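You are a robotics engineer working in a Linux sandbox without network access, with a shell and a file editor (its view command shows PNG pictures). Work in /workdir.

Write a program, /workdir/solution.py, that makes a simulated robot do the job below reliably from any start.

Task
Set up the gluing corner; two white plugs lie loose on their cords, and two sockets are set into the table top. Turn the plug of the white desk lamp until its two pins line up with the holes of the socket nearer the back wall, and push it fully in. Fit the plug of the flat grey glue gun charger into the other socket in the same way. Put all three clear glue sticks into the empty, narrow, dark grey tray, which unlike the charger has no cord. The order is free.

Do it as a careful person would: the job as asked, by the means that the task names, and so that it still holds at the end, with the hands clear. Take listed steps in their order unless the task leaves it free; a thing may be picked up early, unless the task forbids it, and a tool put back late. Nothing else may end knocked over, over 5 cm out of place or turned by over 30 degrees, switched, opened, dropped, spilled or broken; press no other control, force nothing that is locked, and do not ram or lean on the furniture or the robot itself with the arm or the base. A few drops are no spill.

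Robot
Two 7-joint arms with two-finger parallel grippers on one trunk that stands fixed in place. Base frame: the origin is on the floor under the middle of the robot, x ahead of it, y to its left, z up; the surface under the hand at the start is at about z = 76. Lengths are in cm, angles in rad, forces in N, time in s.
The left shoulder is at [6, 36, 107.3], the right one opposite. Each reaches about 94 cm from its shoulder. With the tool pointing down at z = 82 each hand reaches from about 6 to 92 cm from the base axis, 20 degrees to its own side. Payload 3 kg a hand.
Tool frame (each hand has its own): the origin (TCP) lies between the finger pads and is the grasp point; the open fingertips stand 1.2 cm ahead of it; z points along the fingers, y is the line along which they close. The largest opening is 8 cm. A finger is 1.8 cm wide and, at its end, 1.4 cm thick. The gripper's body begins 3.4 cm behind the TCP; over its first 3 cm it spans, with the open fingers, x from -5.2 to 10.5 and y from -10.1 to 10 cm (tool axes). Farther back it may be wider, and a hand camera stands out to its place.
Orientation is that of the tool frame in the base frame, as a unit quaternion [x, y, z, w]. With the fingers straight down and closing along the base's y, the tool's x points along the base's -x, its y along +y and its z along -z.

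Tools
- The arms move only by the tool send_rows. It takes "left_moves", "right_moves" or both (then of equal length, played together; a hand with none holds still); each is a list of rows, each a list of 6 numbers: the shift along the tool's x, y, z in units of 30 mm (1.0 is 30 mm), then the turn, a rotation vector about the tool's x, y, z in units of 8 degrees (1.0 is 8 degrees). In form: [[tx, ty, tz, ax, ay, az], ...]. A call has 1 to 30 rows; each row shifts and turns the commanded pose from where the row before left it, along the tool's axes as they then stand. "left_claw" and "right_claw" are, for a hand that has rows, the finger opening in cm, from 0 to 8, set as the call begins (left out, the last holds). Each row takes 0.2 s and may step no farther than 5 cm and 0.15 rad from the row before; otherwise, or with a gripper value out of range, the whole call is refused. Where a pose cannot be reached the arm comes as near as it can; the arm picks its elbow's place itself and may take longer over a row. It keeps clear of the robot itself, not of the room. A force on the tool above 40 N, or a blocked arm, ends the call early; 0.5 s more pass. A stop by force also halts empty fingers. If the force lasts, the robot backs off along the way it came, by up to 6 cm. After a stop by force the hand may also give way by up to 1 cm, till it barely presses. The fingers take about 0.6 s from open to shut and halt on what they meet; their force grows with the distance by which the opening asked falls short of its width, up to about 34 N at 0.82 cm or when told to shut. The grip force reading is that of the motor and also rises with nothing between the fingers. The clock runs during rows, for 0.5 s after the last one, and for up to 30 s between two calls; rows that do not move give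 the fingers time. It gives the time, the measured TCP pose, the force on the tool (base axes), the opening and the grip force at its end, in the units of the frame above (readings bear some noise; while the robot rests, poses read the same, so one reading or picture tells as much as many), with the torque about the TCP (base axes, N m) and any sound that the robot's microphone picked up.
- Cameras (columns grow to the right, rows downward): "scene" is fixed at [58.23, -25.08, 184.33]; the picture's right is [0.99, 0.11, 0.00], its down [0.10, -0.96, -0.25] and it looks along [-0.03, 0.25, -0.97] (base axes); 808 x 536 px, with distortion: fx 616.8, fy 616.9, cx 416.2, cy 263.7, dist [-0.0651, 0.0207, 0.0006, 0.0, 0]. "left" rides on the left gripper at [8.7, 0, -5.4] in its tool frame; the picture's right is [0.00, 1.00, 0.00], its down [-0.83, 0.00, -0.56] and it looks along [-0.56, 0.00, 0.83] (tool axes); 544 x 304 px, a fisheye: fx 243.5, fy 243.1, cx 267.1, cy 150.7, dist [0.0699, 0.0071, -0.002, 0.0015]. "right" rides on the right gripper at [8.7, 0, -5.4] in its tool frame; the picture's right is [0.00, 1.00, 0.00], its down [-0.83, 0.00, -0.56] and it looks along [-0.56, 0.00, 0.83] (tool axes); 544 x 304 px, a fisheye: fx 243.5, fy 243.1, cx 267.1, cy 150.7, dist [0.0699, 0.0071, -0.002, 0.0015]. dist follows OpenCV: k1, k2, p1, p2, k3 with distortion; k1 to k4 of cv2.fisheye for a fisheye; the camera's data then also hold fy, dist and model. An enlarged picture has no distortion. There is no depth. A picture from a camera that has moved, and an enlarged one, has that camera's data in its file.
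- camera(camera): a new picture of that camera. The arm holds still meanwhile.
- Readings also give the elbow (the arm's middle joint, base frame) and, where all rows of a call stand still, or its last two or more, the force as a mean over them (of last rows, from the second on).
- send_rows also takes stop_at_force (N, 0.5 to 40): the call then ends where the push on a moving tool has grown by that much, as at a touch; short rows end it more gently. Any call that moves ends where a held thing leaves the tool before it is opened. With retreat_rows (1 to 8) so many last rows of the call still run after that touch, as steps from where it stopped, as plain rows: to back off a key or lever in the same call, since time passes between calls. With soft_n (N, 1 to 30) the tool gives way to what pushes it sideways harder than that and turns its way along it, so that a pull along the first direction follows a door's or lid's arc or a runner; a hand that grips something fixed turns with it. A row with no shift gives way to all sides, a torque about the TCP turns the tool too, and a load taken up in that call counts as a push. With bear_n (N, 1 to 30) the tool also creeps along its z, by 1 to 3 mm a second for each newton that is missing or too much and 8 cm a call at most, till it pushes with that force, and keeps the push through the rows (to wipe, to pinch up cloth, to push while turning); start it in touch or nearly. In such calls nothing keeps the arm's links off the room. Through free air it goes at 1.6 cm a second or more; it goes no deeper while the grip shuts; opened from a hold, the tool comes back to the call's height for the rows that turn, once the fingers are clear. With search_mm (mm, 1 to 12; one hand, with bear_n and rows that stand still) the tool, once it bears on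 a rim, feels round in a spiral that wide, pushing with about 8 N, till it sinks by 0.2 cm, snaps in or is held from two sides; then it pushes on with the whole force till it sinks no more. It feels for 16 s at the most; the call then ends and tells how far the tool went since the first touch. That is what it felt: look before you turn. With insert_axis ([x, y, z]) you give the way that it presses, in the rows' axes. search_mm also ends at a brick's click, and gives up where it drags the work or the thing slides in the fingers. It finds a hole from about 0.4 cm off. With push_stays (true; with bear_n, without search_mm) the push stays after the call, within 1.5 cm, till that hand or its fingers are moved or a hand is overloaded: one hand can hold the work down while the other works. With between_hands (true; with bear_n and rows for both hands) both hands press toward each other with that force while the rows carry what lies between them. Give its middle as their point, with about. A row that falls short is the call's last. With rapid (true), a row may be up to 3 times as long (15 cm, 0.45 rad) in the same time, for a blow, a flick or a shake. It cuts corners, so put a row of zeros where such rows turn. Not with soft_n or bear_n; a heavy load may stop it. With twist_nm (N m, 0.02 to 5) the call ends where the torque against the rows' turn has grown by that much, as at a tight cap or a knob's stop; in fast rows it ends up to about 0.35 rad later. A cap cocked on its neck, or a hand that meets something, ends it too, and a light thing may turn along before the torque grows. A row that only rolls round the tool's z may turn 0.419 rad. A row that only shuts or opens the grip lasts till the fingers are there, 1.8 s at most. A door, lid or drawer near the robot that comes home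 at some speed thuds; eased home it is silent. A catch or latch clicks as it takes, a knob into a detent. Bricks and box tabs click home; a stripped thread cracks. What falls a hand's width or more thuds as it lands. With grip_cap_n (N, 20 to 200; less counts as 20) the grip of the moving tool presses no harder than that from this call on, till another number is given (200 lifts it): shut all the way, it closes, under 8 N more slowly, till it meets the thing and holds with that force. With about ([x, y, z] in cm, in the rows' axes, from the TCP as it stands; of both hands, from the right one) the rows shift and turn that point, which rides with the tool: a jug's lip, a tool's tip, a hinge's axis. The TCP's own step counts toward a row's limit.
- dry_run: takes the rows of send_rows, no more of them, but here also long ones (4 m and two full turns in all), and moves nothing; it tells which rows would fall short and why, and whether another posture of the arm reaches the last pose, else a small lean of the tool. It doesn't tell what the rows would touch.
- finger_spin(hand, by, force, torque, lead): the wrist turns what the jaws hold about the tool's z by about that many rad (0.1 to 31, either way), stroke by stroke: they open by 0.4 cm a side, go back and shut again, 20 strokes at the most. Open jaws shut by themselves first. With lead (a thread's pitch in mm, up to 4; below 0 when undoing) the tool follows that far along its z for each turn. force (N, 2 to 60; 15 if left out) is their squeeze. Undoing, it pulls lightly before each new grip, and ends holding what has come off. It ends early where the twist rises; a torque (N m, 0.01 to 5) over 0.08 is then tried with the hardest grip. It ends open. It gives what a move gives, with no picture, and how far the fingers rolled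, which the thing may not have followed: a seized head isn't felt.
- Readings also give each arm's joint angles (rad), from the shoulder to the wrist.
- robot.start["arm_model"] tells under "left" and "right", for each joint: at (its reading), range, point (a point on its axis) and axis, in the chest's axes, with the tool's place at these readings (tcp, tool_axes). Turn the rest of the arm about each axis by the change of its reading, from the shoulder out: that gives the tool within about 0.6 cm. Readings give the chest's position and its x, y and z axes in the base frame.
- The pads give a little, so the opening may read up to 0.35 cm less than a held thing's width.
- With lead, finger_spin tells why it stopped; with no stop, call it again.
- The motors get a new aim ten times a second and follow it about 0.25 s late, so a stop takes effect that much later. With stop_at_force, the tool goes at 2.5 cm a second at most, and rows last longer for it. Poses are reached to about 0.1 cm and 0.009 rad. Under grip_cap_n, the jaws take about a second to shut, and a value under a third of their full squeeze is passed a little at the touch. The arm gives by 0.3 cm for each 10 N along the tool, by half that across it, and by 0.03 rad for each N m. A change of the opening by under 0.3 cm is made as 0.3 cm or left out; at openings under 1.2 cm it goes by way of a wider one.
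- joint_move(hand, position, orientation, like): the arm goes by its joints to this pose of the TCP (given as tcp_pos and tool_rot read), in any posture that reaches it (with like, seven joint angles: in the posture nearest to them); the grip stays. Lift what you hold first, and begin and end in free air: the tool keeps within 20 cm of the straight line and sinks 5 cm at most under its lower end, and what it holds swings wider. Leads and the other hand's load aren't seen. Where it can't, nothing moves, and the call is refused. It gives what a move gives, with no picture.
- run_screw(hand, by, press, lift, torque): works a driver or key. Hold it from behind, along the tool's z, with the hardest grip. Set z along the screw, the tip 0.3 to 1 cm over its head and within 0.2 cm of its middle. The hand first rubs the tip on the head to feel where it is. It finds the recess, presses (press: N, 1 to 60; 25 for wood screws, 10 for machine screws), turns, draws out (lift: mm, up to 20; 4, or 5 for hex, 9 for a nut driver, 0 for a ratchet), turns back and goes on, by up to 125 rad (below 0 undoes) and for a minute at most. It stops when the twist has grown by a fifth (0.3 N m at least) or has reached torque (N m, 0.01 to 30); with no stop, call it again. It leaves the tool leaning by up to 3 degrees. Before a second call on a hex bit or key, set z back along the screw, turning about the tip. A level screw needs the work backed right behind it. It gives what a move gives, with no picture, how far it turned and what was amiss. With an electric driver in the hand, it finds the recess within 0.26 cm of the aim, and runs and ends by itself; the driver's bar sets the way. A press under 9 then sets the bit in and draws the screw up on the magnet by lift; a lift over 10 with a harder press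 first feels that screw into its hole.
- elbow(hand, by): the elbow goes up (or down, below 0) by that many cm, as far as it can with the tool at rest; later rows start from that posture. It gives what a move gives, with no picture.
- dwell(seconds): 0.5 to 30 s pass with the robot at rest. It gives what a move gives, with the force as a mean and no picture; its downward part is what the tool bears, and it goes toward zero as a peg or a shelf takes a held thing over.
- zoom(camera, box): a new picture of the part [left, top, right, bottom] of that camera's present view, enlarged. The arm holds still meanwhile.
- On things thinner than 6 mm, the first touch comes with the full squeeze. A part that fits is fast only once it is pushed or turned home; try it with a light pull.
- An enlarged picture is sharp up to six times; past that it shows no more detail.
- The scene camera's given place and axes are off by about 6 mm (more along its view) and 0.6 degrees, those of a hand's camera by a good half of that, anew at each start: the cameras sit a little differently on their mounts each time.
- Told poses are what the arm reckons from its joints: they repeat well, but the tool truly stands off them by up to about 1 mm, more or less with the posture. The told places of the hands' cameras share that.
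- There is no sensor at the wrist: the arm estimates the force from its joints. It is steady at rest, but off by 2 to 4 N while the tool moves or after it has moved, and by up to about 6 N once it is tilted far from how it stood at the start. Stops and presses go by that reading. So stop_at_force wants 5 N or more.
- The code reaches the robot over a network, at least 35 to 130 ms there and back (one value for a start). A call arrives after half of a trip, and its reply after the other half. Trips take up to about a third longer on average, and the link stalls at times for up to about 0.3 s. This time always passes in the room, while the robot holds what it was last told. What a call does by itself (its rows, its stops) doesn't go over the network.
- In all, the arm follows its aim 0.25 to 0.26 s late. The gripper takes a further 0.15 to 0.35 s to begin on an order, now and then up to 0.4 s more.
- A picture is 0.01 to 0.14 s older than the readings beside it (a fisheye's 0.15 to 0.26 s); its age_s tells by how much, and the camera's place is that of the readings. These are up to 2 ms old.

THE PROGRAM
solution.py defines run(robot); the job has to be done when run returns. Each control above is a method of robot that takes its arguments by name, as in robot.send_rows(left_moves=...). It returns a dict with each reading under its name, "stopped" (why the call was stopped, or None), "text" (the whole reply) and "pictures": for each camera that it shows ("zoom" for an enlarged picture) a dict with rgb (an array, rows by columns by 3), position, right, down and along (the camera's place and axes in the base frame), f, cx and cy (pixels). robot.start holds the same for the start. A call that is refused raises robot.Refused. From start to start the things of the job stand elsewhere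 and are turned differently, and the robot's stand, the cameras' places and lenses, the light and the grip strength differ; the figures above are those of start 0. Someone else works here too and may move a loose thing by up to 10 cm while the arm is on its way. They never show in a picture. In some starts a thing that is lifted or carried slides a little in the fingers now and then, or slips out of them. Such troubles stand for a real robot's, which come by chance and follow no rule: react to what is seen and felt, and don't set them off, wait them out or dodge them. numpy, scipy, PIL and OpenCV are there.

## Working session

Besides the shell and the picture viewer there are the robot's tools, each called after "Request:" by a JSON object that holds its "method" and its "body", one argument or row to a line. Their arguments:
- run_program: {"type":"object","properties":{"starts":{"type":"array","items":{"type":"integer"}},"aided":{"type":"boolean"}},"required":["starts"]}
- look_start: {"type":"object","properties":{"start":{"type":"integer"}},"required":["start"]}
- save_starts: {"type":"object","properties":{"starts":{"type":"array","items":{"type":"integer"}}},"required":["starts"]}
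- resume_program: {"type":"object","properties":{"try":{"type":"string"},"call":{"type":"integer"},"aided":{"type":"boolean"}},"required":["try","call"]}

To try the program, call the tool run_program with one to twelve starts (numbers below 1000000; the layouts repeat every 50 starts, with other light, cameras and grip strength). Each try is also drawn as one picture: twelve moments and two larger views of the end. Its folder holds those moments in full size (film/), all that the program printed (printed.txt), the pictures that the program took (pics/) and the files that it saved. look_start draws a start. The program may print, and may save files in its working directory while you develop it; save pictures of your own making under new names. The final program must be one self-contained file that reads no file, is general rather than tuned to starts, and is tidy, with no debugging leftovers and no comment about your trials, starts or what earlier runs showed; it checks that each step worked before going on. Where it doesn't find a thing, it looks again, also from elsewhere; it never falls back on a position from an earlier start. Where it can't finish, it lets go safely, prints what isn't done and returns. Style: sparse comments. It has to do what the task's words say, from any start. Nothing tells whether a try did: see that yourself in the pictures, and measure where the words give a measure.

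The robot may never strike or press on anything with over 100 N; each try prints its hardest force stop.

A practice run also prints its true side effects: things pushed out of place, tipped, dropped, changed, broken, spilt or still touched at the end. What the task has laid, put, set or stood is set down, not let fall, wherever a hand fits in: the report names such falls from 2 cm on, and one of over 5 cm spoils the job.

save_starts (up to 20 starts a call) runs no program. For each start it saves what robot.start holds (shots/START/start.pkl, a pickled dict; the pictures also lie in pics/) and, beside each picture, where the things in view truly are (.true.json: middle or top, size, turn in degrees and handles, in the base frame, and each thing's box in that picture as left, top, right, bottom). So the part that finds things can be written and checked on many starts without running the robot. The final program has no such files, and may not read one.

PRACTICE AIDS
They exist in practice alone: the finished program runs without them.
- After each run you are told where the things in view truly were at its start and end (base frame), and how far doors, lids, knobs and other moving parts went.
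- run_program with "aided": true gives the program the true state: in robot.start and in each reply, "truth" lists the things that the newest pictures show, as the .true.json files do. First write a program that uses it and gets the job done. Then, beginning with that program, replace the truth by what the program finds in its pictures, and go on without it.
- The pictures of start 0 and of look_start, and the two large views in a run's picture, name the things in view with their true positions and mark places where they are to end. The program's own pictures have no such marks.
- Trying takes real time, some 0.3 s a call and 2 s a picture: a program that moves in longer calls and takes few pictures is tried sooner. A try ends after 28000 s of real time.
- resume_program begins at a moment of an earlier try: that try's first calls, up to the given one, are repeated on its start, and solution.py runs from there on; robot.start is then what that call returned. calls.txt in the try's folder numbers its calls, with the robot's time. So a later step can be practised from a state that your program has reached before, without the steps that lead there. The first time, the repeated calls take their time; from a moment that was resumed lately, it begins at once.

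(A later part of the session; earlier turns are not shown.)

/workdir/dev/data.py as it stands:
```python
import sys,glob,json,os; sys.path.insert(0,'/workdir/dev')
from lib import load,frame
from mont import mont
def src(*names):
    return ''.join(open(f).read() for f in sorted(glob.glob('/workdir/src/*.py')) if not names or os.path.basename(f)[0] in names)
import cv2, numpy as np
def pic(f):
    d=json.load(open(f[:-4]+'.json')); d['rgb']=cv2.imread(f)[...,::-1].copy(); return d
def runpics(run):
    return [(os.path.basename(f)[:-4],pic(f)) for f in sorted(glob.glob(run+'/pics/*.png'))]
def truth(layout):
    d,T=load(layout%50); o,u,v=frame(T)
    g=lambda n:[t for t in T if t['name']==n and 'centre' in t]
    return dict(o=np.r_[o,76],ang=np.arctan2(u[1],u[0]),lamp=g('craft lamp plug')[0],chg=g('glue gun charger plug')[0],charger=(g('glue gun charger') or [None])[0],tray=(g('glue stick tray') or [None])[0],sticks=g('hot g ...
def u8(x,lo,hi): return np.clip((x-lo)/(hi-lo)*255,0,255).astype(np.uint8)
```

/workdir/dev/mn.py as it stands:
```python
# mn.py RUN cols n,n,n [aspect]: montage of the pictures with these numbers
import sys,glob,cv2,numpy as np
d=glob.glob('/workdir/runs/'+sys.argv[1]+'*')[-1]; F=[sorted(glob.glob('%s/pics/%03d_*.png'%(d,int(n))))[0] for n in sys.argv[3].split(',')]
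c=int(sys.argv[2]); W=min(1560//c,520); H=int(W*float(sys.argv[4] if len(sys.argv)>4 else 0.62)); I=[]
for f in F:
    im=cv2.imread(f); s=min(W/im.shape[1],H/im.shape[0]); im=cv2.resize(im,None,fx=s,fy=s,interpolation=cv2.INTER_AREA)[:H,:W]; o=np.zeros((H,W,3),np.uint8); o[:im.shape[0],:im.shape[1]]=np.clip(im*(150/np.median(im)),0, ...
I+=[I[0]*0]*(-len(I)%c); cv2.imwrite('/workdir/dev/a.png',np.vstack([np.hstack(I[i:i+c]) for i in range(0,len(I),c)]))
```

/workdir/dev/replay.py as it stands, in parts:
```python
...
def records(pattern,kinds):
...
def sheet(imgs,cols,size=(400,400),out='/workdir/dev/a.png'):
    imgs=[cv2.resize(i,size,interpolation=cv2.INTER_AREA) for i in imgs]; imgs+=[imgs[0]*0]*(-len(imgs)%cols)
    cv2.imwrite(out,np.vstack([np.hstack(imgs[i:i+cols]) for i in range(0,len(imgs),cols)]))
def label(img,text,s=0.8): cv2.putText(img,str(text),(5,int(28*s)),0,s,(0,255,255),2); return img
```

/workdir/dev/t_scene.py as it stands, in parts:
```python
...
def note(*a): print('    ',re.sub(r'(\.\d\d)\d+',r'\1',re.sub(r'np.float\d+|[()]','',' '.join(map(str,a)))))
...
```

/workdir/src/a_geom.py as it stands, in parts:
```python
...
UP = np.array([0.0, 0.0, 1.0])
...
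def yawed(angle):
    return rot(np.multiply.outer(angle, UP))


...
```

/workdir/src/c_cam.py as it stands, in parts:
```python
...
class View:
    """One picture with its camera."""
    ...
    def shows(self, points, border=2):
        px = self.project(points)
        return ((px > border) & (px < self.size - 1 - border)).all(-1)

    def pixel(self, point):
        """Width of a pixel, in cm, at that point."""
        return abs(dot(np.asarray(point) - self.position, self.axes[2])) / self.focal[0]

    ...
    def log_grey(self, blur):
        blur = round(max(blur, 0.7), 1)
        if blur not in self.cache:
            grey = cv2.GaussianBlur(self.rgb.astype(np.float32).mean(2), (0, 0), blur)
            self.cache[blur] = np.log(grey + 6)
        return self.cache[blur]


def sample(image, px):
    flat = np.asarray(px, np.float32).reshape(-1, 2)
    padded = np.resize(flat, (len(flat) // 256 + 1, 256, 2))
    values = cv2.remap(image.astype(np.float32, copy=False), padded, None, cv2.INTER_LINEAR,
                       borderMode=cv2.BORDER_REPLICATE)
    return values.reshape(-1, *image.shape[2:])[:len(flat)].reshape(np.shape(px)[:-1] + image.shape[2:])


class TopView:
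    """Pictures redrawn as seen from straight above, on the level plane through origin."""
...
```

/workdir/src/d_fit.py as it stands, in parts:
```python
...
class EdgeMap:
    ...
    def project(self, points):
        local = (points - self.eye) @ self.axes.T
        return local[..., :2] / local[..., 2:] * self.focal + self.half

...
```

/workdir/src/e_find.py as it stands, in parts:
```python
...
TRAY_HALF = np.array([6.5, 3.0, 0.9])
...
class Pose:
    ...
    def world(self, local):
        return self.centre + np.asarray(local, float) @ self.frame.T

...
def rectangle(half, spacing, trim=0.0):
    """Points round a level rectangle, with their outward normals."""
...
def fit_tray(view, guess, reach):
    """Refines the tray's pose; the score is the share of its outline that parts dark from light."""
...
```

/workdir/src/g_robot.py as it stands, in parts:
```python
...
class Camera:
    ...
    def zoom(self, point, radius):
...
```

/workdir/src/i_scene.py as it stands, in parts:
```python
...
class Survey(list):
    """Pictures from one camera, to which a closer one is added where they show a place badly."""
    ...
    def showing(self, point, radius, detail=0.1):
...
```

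View /workdir/runs/080_start723/film.png

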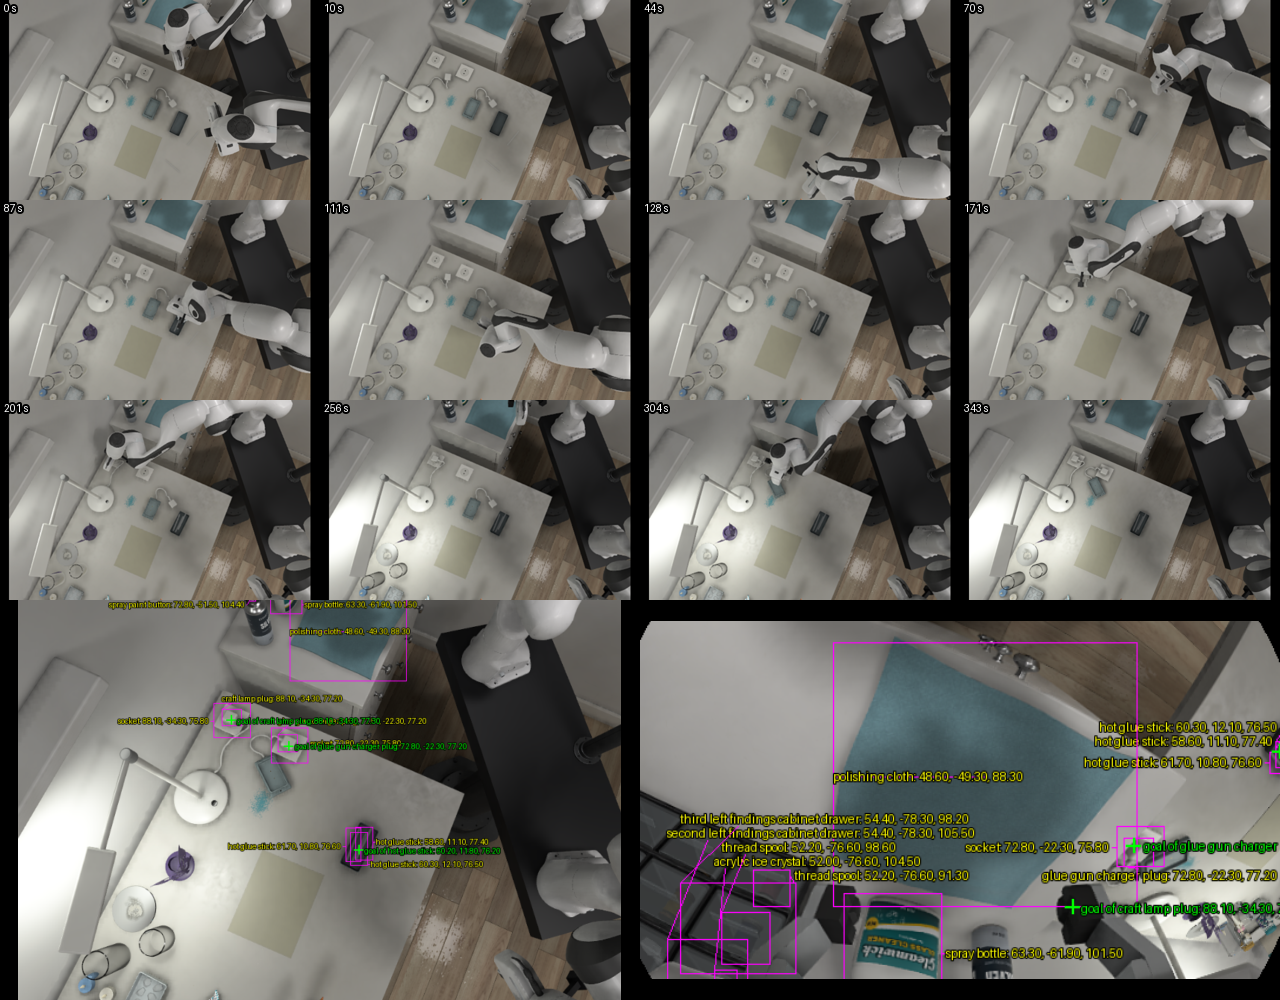

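```bash
cd /workdir; ls runs/080_start723/pics | sed -n 18,45p | tr '\n' ' '; python3 dev/mn.py 080_start723 3 39,44,46,59,61,31 0.8
```

```text
007_right.png 011_scene.json 011_scene.png 012_zoom.json 012_zoom.png 013_zoom.json 013_zoom.png 014_zoom.json 014_zoom.png 015_zoom.json 015_zoom.png 016_zoom.json 016_zoom.png 017_zoom.json 017_zoom.png 018_zoom.json 018_zoom.png 019_zoom.json 019_zoom.png 021_zoom.json 021_zoom.png 022_zoom.json 022_zoom.png 024_zoom.json 024_zoom.png 027_zoom.json 027_zoom.png 028_zoom.json Traceback (most recent call last):
  File "/workdir/dev/mn.py", line 3, in <module>
    d=glob.glob('/workdir/runs/'+sys.argv[1]+'*')[-1]; F=[sorted(glob.glob('%s/pics/%03d_*.png'%(d,int(n))))[0] for n in sys.argv[3].split(',')]
                                                          ~~~~~~~~~~~~~~~~~~~~~~~~~~~~~~~~~~~~~~~~~~~~~~~~~~^^^
IndexError: list index out of range
```

View /workdir/dev/a.png

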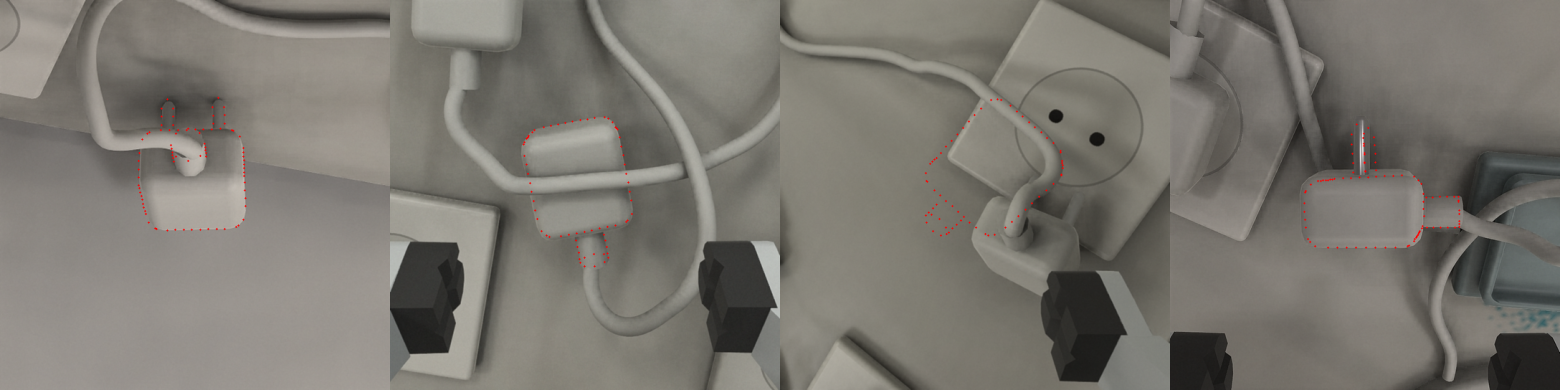

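```bash
cd /workdir; L=$(ls runs/080_start723/pics/*.png | xargs -n1 basename | cut -c1-3 | awk '$1>=28 && $1<=100' | tr '\n' ' '); echo $L; python3 dev/mn.py 080_start723 3 $(echo $L | cut -d' ' -f1-9 | tr ' ' ',') 0.7
```

```text
028 035 037 047 054 056 066 072 074 084 085 086 087 088 089 090 091 092 094 095 098
```

View /workdir/dev/a.png

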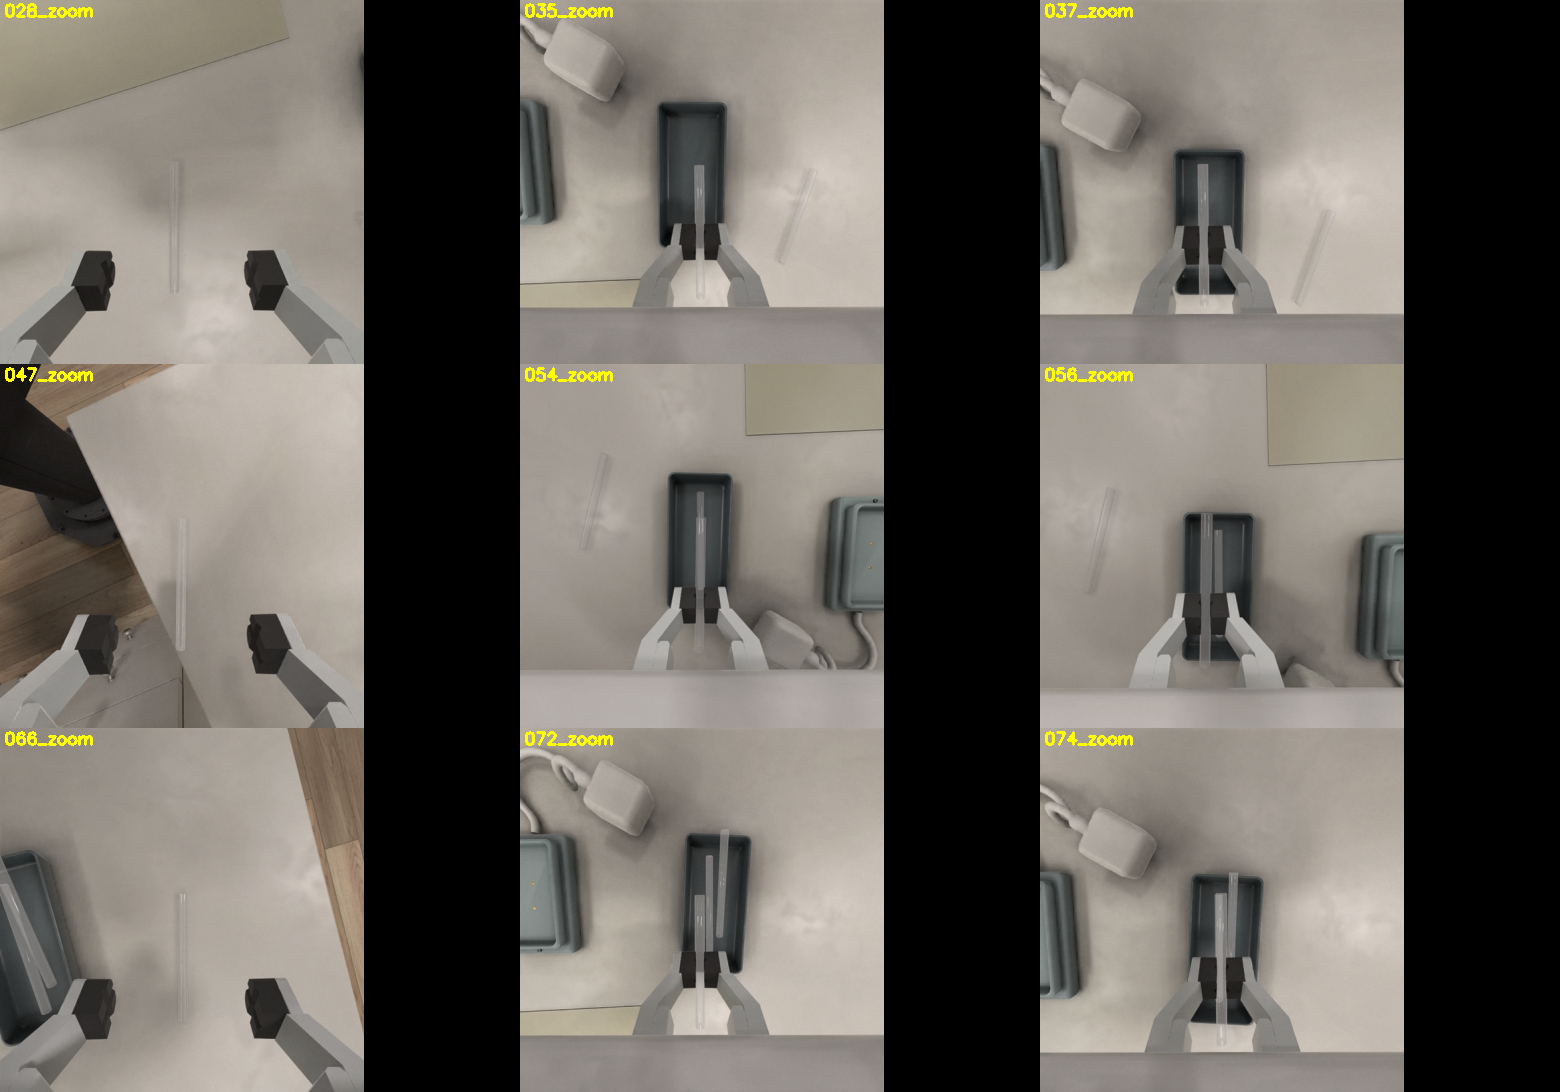

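```bash
cd /workdir; cat src/g_robot.py; sed -n 1,70p src/c_cam.py
```

```text
# ---------------------------------------------------------------- the robot

class Setback(Exception):
    """A step did not work out; the scene has to be looked at again."""

    weight = 1.0


class Slip(Setback):
    weight = 0.3


def waypoint(centre, frame):
    """A tool pose as six numbers: place, lean and azimuth."""
    swing, azimuth = swing_twist(frame)
    return np.concatenate([centre, swing[..., :2], azimuth[..., None]], -1)


def waypoint_frame(point):
    return from_swing_twist(point[..., 3:] * [1, 1, 0], point[..., 5])


def near_turn(point, other):
    """The same waypoint, its azimuth counted within half a turn of another's."""
    return np.r_[point[:5], other[5] + wrap(point[5] - other[5])]


def step_count(a, b, shift, turn):
    return int(np.ceil(max(norm((b - a)[..., :3]).max() / shift, norm((b - a)[..., 3:]).max() / turn)))


class Rig:
    """Passes calls on to the robot and keeps its latest readings."""

    def __init__(self, robot):
        self.robot, self.state = robot, dict(robot.start)
        self.arms = [Arm(self, "right"), Arm(self, "left")]
        self.overhead = Camera(self, "scene")

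    def call(self, name, **arguments):
        try:
            reply = getattr(self.robot, name)(**arguments)
        except self.robot.Refused as refusal:
            raise Setback(f"{name} was refused: {refusal}")
        if "clock" in reply:
            self.state = {key: value for key, value in self.state.items() if "mean" not in key}
            self.state.update(reply)
        note_call(name, arguments, reply)  # dbg
        return reply


class Camera:
    """Takes pictures and corrects them for the way the camera really sits."""

    def __init__(self, rig, name):
        self.rig, self.name = rig, name
        self.shift, self.turn = np.zeros(3), np.zeros(3)
        self.wide = View(rig.state["pictures"][name])

    def present(self):
        return self.wide.corrected(self.shift, self.turn)

    def picture(self):
        self.wide = View(self.rig.call("camera", camera=self.name)["pictures"][self.name])
        return self.present()

    def enlarge(self, low, high):
        size = self.wide.size
        extent = np.minimum(high - low, size)
        low = np.clip(low, 0, size - extent)
        box = [int(value) for value in (*low, *(low + extent))]
        reply = self.rig.call("zoom", camera=self.name, box=box)
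        return View(reply["pictures"]["zoom"]).corrected(self.shift, self.turn)

    def zoom(self, point, radius):
        view = self.present()
        middle = view.project(point)
        if not view.shows(point, -20):
            raise Setback(f"the {self.name} camera does not see the place")
        half = max(radius / norm(point - view.position) * view.focal[0] * 1.1, 45)
        half = half * np.array([1.5 if self.name == "scene" else 1, 1])
        return self.enlarge(middle - half, middle + half)

    def tiles(self, points, detail):
        """A plain picture, and enlarged ones that cover these points with pixels of about that size."""
        view = self.picture()
        px = view.project(points[view.shows(points, 0)])
        if not len(px):
            return [view]
        side = min(1, detail / view.pixel(points.mean(0))) * view.size
        low, high = px.min(0) - 4, px.max(0) + 4
        counts = np.ceil((high - low) / side).astype(int)
        side = (high - low) / counts
        corners = [low + side * at for at in np.ndindex(*counts)]
        return [view] + [self.enlarge(corner - 5, corner + side + 5) for corner in corners
                         if ((px > corner) & (px < corner + side)).all(1).any()]


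class HandCamera(Camera):
    def __init__(self, arm):
        super().__init__(arm.rig, arm.name)
        self.arm, self.calibrated = arm, False
        self.place, self.axes = arm.pose.local(self.wide.position), self.wide.axes @ arm.pose.frame

    def present(self):
        tool = self.arm.pose
        self.wide.position, self.wide.axes = tool.world(self.place), self.axes @ tool.frame.T
        return super().present()

    def calibrate(self):
        """Finds the camera's mounting error from the edges of the finger pads."""
        if self.calibrated:
            return
        tool, gap = self.arm.pose, self.arm.gap
        view = self.zoom(tool.centre, gap / 2 + 1.8)
        edge_map = EdgeMap(view, tool.centre, gap / 2 + 2.3)
        ends = np.concatenate([(PAD_EDGES + [0, gap / 2, 0]) * [1, side, 1] for side in (-1, 1)])
        share = np.linspace(0.1, 0.9, 6)[:, None, None]
        points = tool.world(ends[:, 0] + share * (ends[:, 1] - ends[:, 0])).reshape(-1, 3)
        tangents = np.tile(unit(ends[:, 1] - ends[:, 0]) @ tool.frame.T, (6, 1))

        def score(x, slack):
            shift, turn = x[:, None, :3] @ view.axes, rot(x[:, 3:] @ view.axes)
            seen_at = (points - view.position - shift) @ turn + view.position
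            doubt = norm(x[:, :3] / 0.35) ** 2 + norm(x[:, 3:] / 0.005) ** 2
            return edge_map.support(seen_at, tangents, slack).mean(1) - 0.002 * doubt

        x = np.zeros((5, 6))
        for slack, spread in ((0.2, 0.3), (0.08, 0.1), (0, 0.04)):
            x, values = climb(lambda x: score(x, slack), x, [spread] * 3 + [0.003] * 3, 9, 100)
        note("calibrate", self.name, x[0, :3], np.degrees(x[0, 3:]), values[0])  # dbg
        if values[0] > 0.4:
            self.shift, self.turn, self.calibrated = x[0, :3], x[0, 3:], True


class Arm:
    def __init__(self, rig, name):
        self.rig, self.name = rig, name
        self.side = 1 if name == "left" else -1
        self.chain = Chain(rig.state["arm_model"][name], np.array(rig.state["chest position"]))
        self.camera = HandCamera(self)
        self.first = {"position": self.reading("tcp_pos").tolist(), "orientation": self.reading("tool_rot").tolist(),
                      "like": self.joints.tolist()}

    def reading(self, key):
        return np.array(self.rig.state[f"{self.name}_{key}"], float)

    @property
    def pose(self):
        return Pose(self.reading("tcp_pos"), Rotation.from_quat(self.reading("tool_rot")).as_matrix())

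    @property
    def point(self):
        return waypoint(self.pose.centre, self.pose.frame)

    @property
    def joints(self):
        return self.reading("joint angles")

    @property
    def gap(self):
        return float(self.reading("finger_gap"))

    @property
    def force(self):
        return self.reading("mean force" if f"{self.name}_mean force" in self.rig.state else "ft_force")

    def send(self, rows, claw=None, **options):
        options[f"{self.name}_moves"] = np.asarray(rows, float).tolist()
        if claw is not None:
            options[f"{self.name}_claw"] = float(claw)
        return self.rig.call("send_rows", **options)

    def grip(self, claw):
        self.send(np.zeros((1, 6)), claw)

    def follow(self, path, claw=None, pace=1.0, **options):
        """Moves through waypoints, the first of which is the present pose; True if it got to the end."""
        points = [path[0]]
        for a, b in zip(path[:-1], path[1:]):
            if norm(b - a) > 1e-4:
                points += list(np.linspace(a, b, step_count(a, b, 4 * pace, 0.13 * pace) + 1)[1:])
        points = np.array(points + points[-1:] * (len(points) == 1))
        while len(points) > 1:
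            frames = waypoint_frame(points[:31])
            rows = np.concatenate([turned(inv(frames[:-1]), np.diff(points[:31, :3], axis=0)) / 3,
                                   np.degrees(rotvec(inv(frames[:-1]) @ frames[1:])) / 8], 1)
            reply = self.send(rows, claw, **options)
            if reply["stopped"]:
                return False
            short = re.search(r"out of reach.*?row (\d+)", reply["text"])
            points = points[max(int(short[1]), 1) if short else len(rows):].copy()
            if short:
                points[0] = near_turn(self.point, points[0])
                if step_count(points[0], points[min(1, len(points) - 1)], 4.9, 0.145) > 1:
                    return False
        return True

    def go(self, centre, frame=None, claw=None, pace=1.0, **options):
        """A short, straight move."""
        goal = waypoint(np.asarray(centre, float), self.pose.frame if frame is None else frame)
        return self.follow([self.point, near_turn(goal, self.point)], claw, pace, **options)

    def withdraw(self):
        self.go(self.pose.centre + 3 * UP, pace=0.5)
        self.go(self.pose.centre + (HOVER - 3) * UP, claw=8.0, pace=0.3)

    def nudge(self, shift, **options):
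        """Shifts the commanded pose, which under load is not the measured one, and rests there."""
        count = int(norm(shift) / 0.3) + 1
        row = np.r_[shift @ self.pose.frame / 3 / count, 0, 0, 0]
        return self.send([row] * count + [np.zeros(6)] * 2, **options)


# ---------------------------------------------------------------- pictures

class View:
    """One picture with its camera."""

    def __init__(self, data):
        self.rgb = data.get("rgb")
        self.position = np.array(data["position"], float)
        axes = np.array([data["right"], data["down"], data["along"]], float)
        self.axes = Rotation.from_matrix(axes).as_matrix()
        self.focal = np.array([data["f"], data.get("fy", data["f"])])
        self.centre = np.array([data["cx"], data["cy"]])
        self.model, self.dist = data.get("model"), data.get("dist")
        self.size = np.array(self.rgb.shape[1::-1])
        self.cache = {}

    def corrected(self, shift, turn):
        """Applies a mounting error, given in the camera's own axes."""
        view = copy.copy(self)
        view.position, view.axes = self.position + shift @ self.axes, rot(-turn) @ self.axes
        return view

    def project(self, points):
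        x, y, z = np.moveaxis((np.asarray(points, float) - self.position) @ self.axes.T, -1, 0)
        k = self.dist
        if self.model == "fisheye":
            r = np.maximum(np.hypot(x, y), 1e-9)
            t = np.arctan2(r, z)
            scale = t * (1 + k[0] * t ** 2 + k[1] * t ** 4 + k[2] * t ** 6 + k[3] * t ** 8) / r
            a, b = x * scale, y * scale
        else:
            z = np.maximum(z, 1e-3)
            a, b = x / z, y / z
            if self.model == "radial":
                r2 = np.minimum(a * a + b * b, 2.5)
                gain = 1 + k[0] * r2 + k[1] * r2 ** 2 + k[4] * r2 ** 3
                a, b = (a * gain + 2 * k[2] * a * b + k[3] * (r2 + 2 * a * a),
                        b * gain + k[2] * (r2 + 2 * b * b) + 2 * k[3] * a * b)
        return np.stack([a, b], -1) * self.focal + self.centre

    def shows(self, points, border=2):
        px = self.project(points)
        return ((px > border) & (px < self.size - 1 - border)).all(-1)

    def pixel(self, point):
        """Width of a pixel, in cm, at that point."""
        return abs(dot(np.asarray(point) - self.position, self.axes[2])) / self.focal[0]

    def at_height(self, points, z):
        """Where the sight lines through these points meet the height z."""
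        ray = np.asarray(points, float) - self.position
        return self.position + ray * ((z - self.position[2]) / ray[..., 2])[..., None]

    def log_grey(self, blur):
        blur = round(max(blur, 0.7), 1)
        if blur not in self.cache:
            grey = cv2.GaussianBlur(self.rgb.astype(np.float32).mean(2), (0, 0), blur)
            self.cache[blur] = np.log(grey + 6)
        return self.cache[blur]


def sample(image, px):
    flat = np.asarray(px, np.float32).reshape(-1, 2)
    padded = np.resize(flat, (len(flat) // 256 + 1, 256, 2))
    values = cv2.remap(image.astype(np.float32, copy=False), padded, None, cv2.INTER_LINEAR,
                       borderMode=cv2.BORDER_REPLICATE)
    return values.reshape(-1, *image.shape[2:])[:len(flat)].reshape(np.shape(px)[:-1] + image.shape[2:])


class TopView:
```

```bash
cd /workdir/dev; cat > t35.py <<'EOF'
from replay import *
import multiprocessing as mp
def rim(view,tray):
    across=np.arange(-2.4,2.41,0.05); out=[]
    for way in (-1,1):
        points=np.stack(np.broadcast_arrays(way*np.arange(5.9,6.9,0.04),across[:,None],TRAY_HALF[2]),-1)
        d=ndimage.minimum_filter1d(sample(view.log_grey(0.7),view.project(tray.world(points))).min(1),7)
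        out.append(((d-ndimage.grey_opening(d,35)).max(),across[d.argmax()]))
    return out
def crop(v,t):
    top=TopView([v],t.centre+0.9*UP,t.yaw,(-8,8),(-4,4),0.03); return np.clip(top.rgb[...,::-1]*1.3,0,255).astype(np.uint8)
def one(run):
    out=[]
    for k,r in enumerate(records(run,['survey'])):
        if k>2: break
        if k==0 or not r.scene.tray: continue
        t=r.scene.tray; v=Survey(None,r.views).showing(t.centre,8)
        z=[s['centre'][2] for s in r.truth if s['name']=='hot glue stick' and 'centre' in s]
        out.append((max(a for a,_ in rim(v,t)),run,k,max(z,default=0),v.pixel(t.centre),crop(v,t)))
    return out
if __name__=='__main__':
    runs=[os.path.basename(r) for p in ('05[0-9]*','06*','07*') for r in sorted(glob.glob('/workdir/runs/'+p))]
    R=sum(mp.Pool(2).map(one,runs,1),[]); R=[r for r in R if r[3]>76.45]
    for run,c,y,ns in (('080_start723',[60.2,11.8,76.9],-131,range(84,300)),):
        for f in sorted(glob.glob(f'/workdir/runs/{run}/pics/*zoom.png')):
            if int(os.path.basename(f)[:3]) not in ns: continue
            v=View(pic(f)); t=Pose(c,yawed(np.radians(y)))
            if v.position[2]<150 or not v.shows(t.world(rectangle(TRAY_HALF+1,1)[0])).all(): continue
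            t=fit_tray(v,t,(2.5,2.5)); R.append((max(a for a,_ in rim(v,t)),run,f[-12:],77.4,v.pixel(t.centre),crop(v,t)))
    R.sort(key=lambda r:-r[0]); print(len(R))
    for r in R[:22]+[r for r in R[22:] if r[3]>77.25]: print('%.2f'%r[0],*r[1:4],'%.3f'%r[4])
    sheet([label(r[5],'%.2f %s'%(r[0],r[3])) for r in R[:20]],4,(390,195))
EOF
export OMP_NUM_THREADS=1; time python3 t35.py
```

```text
120
1.10 078_start710 2 77.8 0.072
0.59 055_start600 2 76.6 0.080
0.47 080_start723 157_zoom.png 77.4 0.061
0.46 080_start723 089_zoom.png 77.4 0.061
0.45 080_start723 202_zoom.png 77.4 0.061
0.45 077_start703 2 76.6 0.086
0.44 055_start641 1 76.6 0.088
0.44 055_start643 1 76.6 0.080
0.42 055_start641 2 76.6 0.088
0.40 053_start617 2 76.6 0.083
0.40 055_start643 2 76.6 0.080
0.38 077_start703 1 76.6 0.086
0.38 054_start630 2 76.6 0.083
0.37 077_start701 2 76.6 0.080
0.33 077_start705 2 76.6 0.086
0.31 077_start705 1 76.6 0.086
0.28 058_start609 2 76.6 0.065
0.26 054_start635 2 76.6 0.032
0.25 054_start635 1 76.6 0.032
0.22 078_start703 1 76.6 0.086
0.22 053_start615 2 76.6 0.036
0.22 053_start615 1 76.6 0.036
real	1m14.928s
user	1m2.503s
sys	0m5.749s
```

View /workdir/dev/a.png

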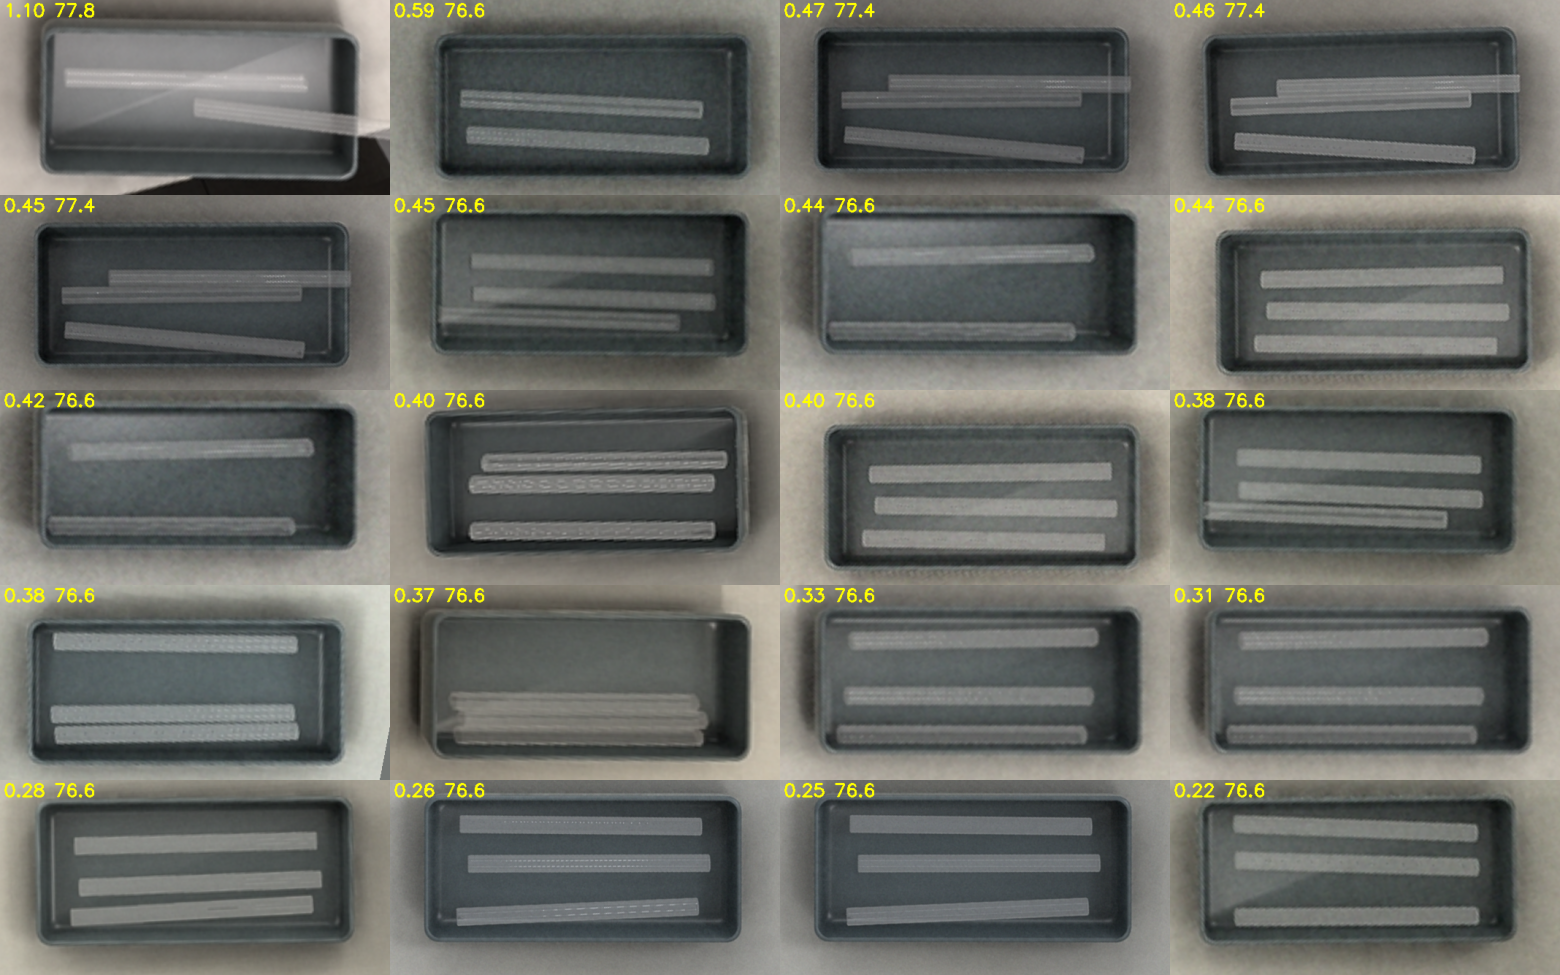

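```bash
cd /workdir; cat >> src/e_find.py <<'EOF'
def perched_end(view, tray):
    """Where, in the tray's frame, a stick's light mark breaks the dark rim of an end wall; None if nowhere."""
    along, across = np.outer((-1, 1), np.arange(5.7, 6.9, 0.04)), np.arange(-2.8, 2.81, 0.05)
    points = np.stack(np.broadcast_arrays(along[:, None], across[:, None], TRAY_HALF[2]), -1)
    shade = ndimage.minimum_filter1d(sample(view.log_grey(0.7), view.project(tray.world(points))).min(2), 6)
    bumps = shade[:, 12:-12] - np.maximum(shade[:, :-24], shade[:, 24:])
    end, k = np.unravel_index(bumps.argmax(), bumps.shape)
    note("rim", bumps.max()); globals()["BUMP"] = bumps.max()  # dbg
    return TRAY_HALF * [2 * end - 1, 0, 1] + [0, across[k + 12], 0] if bumps.max() > 0.22 else None


EOF
cd dev; python3 - <<'EOF'
s=open('t35.py').read()
a=s.index("    across=np"); b=s.index("def crop")
open('t35.py','w').write(s[:a]+"    perched_end(view,tray); return [(BUMP,0)]\n"+s[b:].replace("R[:20]","R[:12]").replace("22","16"))
EOF
tail -22 ../src/e_find.py | head -12; export OMP_NUM_THREADS=1; python3 t35.py
```

```text
        grey, points = view.log_grey(1.0), stick.world(line)
        behind = tray.local(view.at_height(points, tray.centre[2]))
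        seen = view.shows(points) & (box_distance(behind[..., :2], TRAY_HALF[:2]) < 0.2)
        shade = sample(grey, view.project(points)) - np.median(sample(grey, view.project(floor)))
        shades.append(np.where(seen, shade, np.nan))
    shade = np.median(np.fmin.reduce(shades), 1).clip(0, 0.8)
    shade = np.minimum(shade, np.fmin.accumulate(shade) + 0.1)
    drops = np.nan_to_num(np.convolve(shade, np.repeat([-0.25, 0, 0.25], [4, 5, 4]), "valid"))
    return way * along[drops.argmax() + 8] if drops.max() > 0.12 else None


def perched_end(view, tray):multiprocessing.pool.RemoteTraceback: 
"""
Traceback (most recent call last):
  File "/workdir/dev/t35.py", line 14, in one
    out.append((max(a for a,_ in rim(v,t)),run,k,max(z,default=0),v.pixel(t.centre),crop(v,t)))
                                 ~~~^^^^^
  File "/workdir/dev/t35.py", line 4, in rim
    perched_end(view,tray); return [(BUMP,0)]
                                     ^^^^
NameError: name 'BUMP' is not defined
"""

The above exception was the direct cause of the following exception:

Traceback (most recent call last):
  File "/workdir/dev/t35.py", line 18, in <module>
    R=sum(mp.Pool(2).map(one,runs,1),[]); R=[r for r in R if r[3]>76.45]
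          ~~~~~~~~~~~~~~^^^^^^^^^^^^
NameError: name 'BUMP' is not defined
```

View /workdir/dev/a.png

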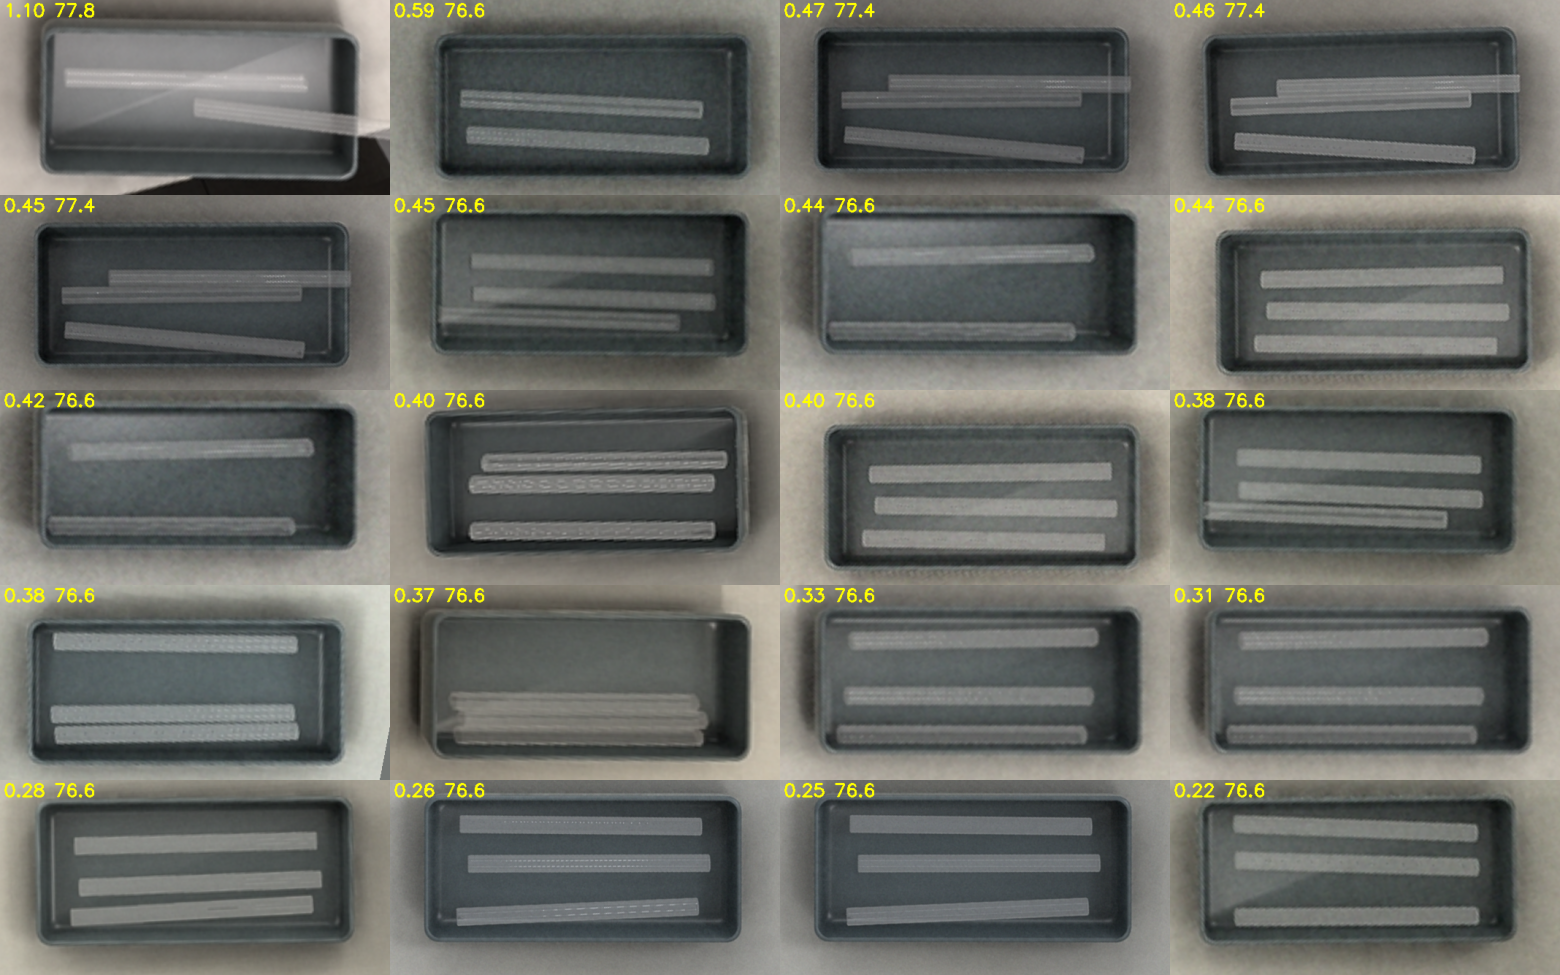

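```bash
cd /workdir/dev; sed -i 's/(BUMP,0)/(perched_end.__globals__["BUMP"],0)/' t35.py; export OMP_NUM_THREADS=1; python3 t35.py
```

```text
120
1.10 078_start710 2 77.8 0.072
0.53 080_start723 089_zoom.png 77.4 0.061
0.53 080_start723 202_zoom.png 77.4 0.061
0.51 080_start723 157_zoom.png 77.4 0.061
0.39 077_start703 1 76.6 0.086
0.29 077_start701 1 76.6 0.080
0.27 077_start701 2 76.6 0.080
0.24 078_start701 1 76.6 0.080
0.22 077_start705 1 76.6 0.086
0.19 079_start655 2 77.1 0.069
0.17 077_start705 2 76.6 0.086
0.17 079_start655 1 77.1 0.069
0.16 053_start624 1 76.6 0.037
0.16 053_start624 2 76.6 0.037
0.15 077_start703 2 76.6 0.086
0.15 079_start659 1 77.1 0.043
```

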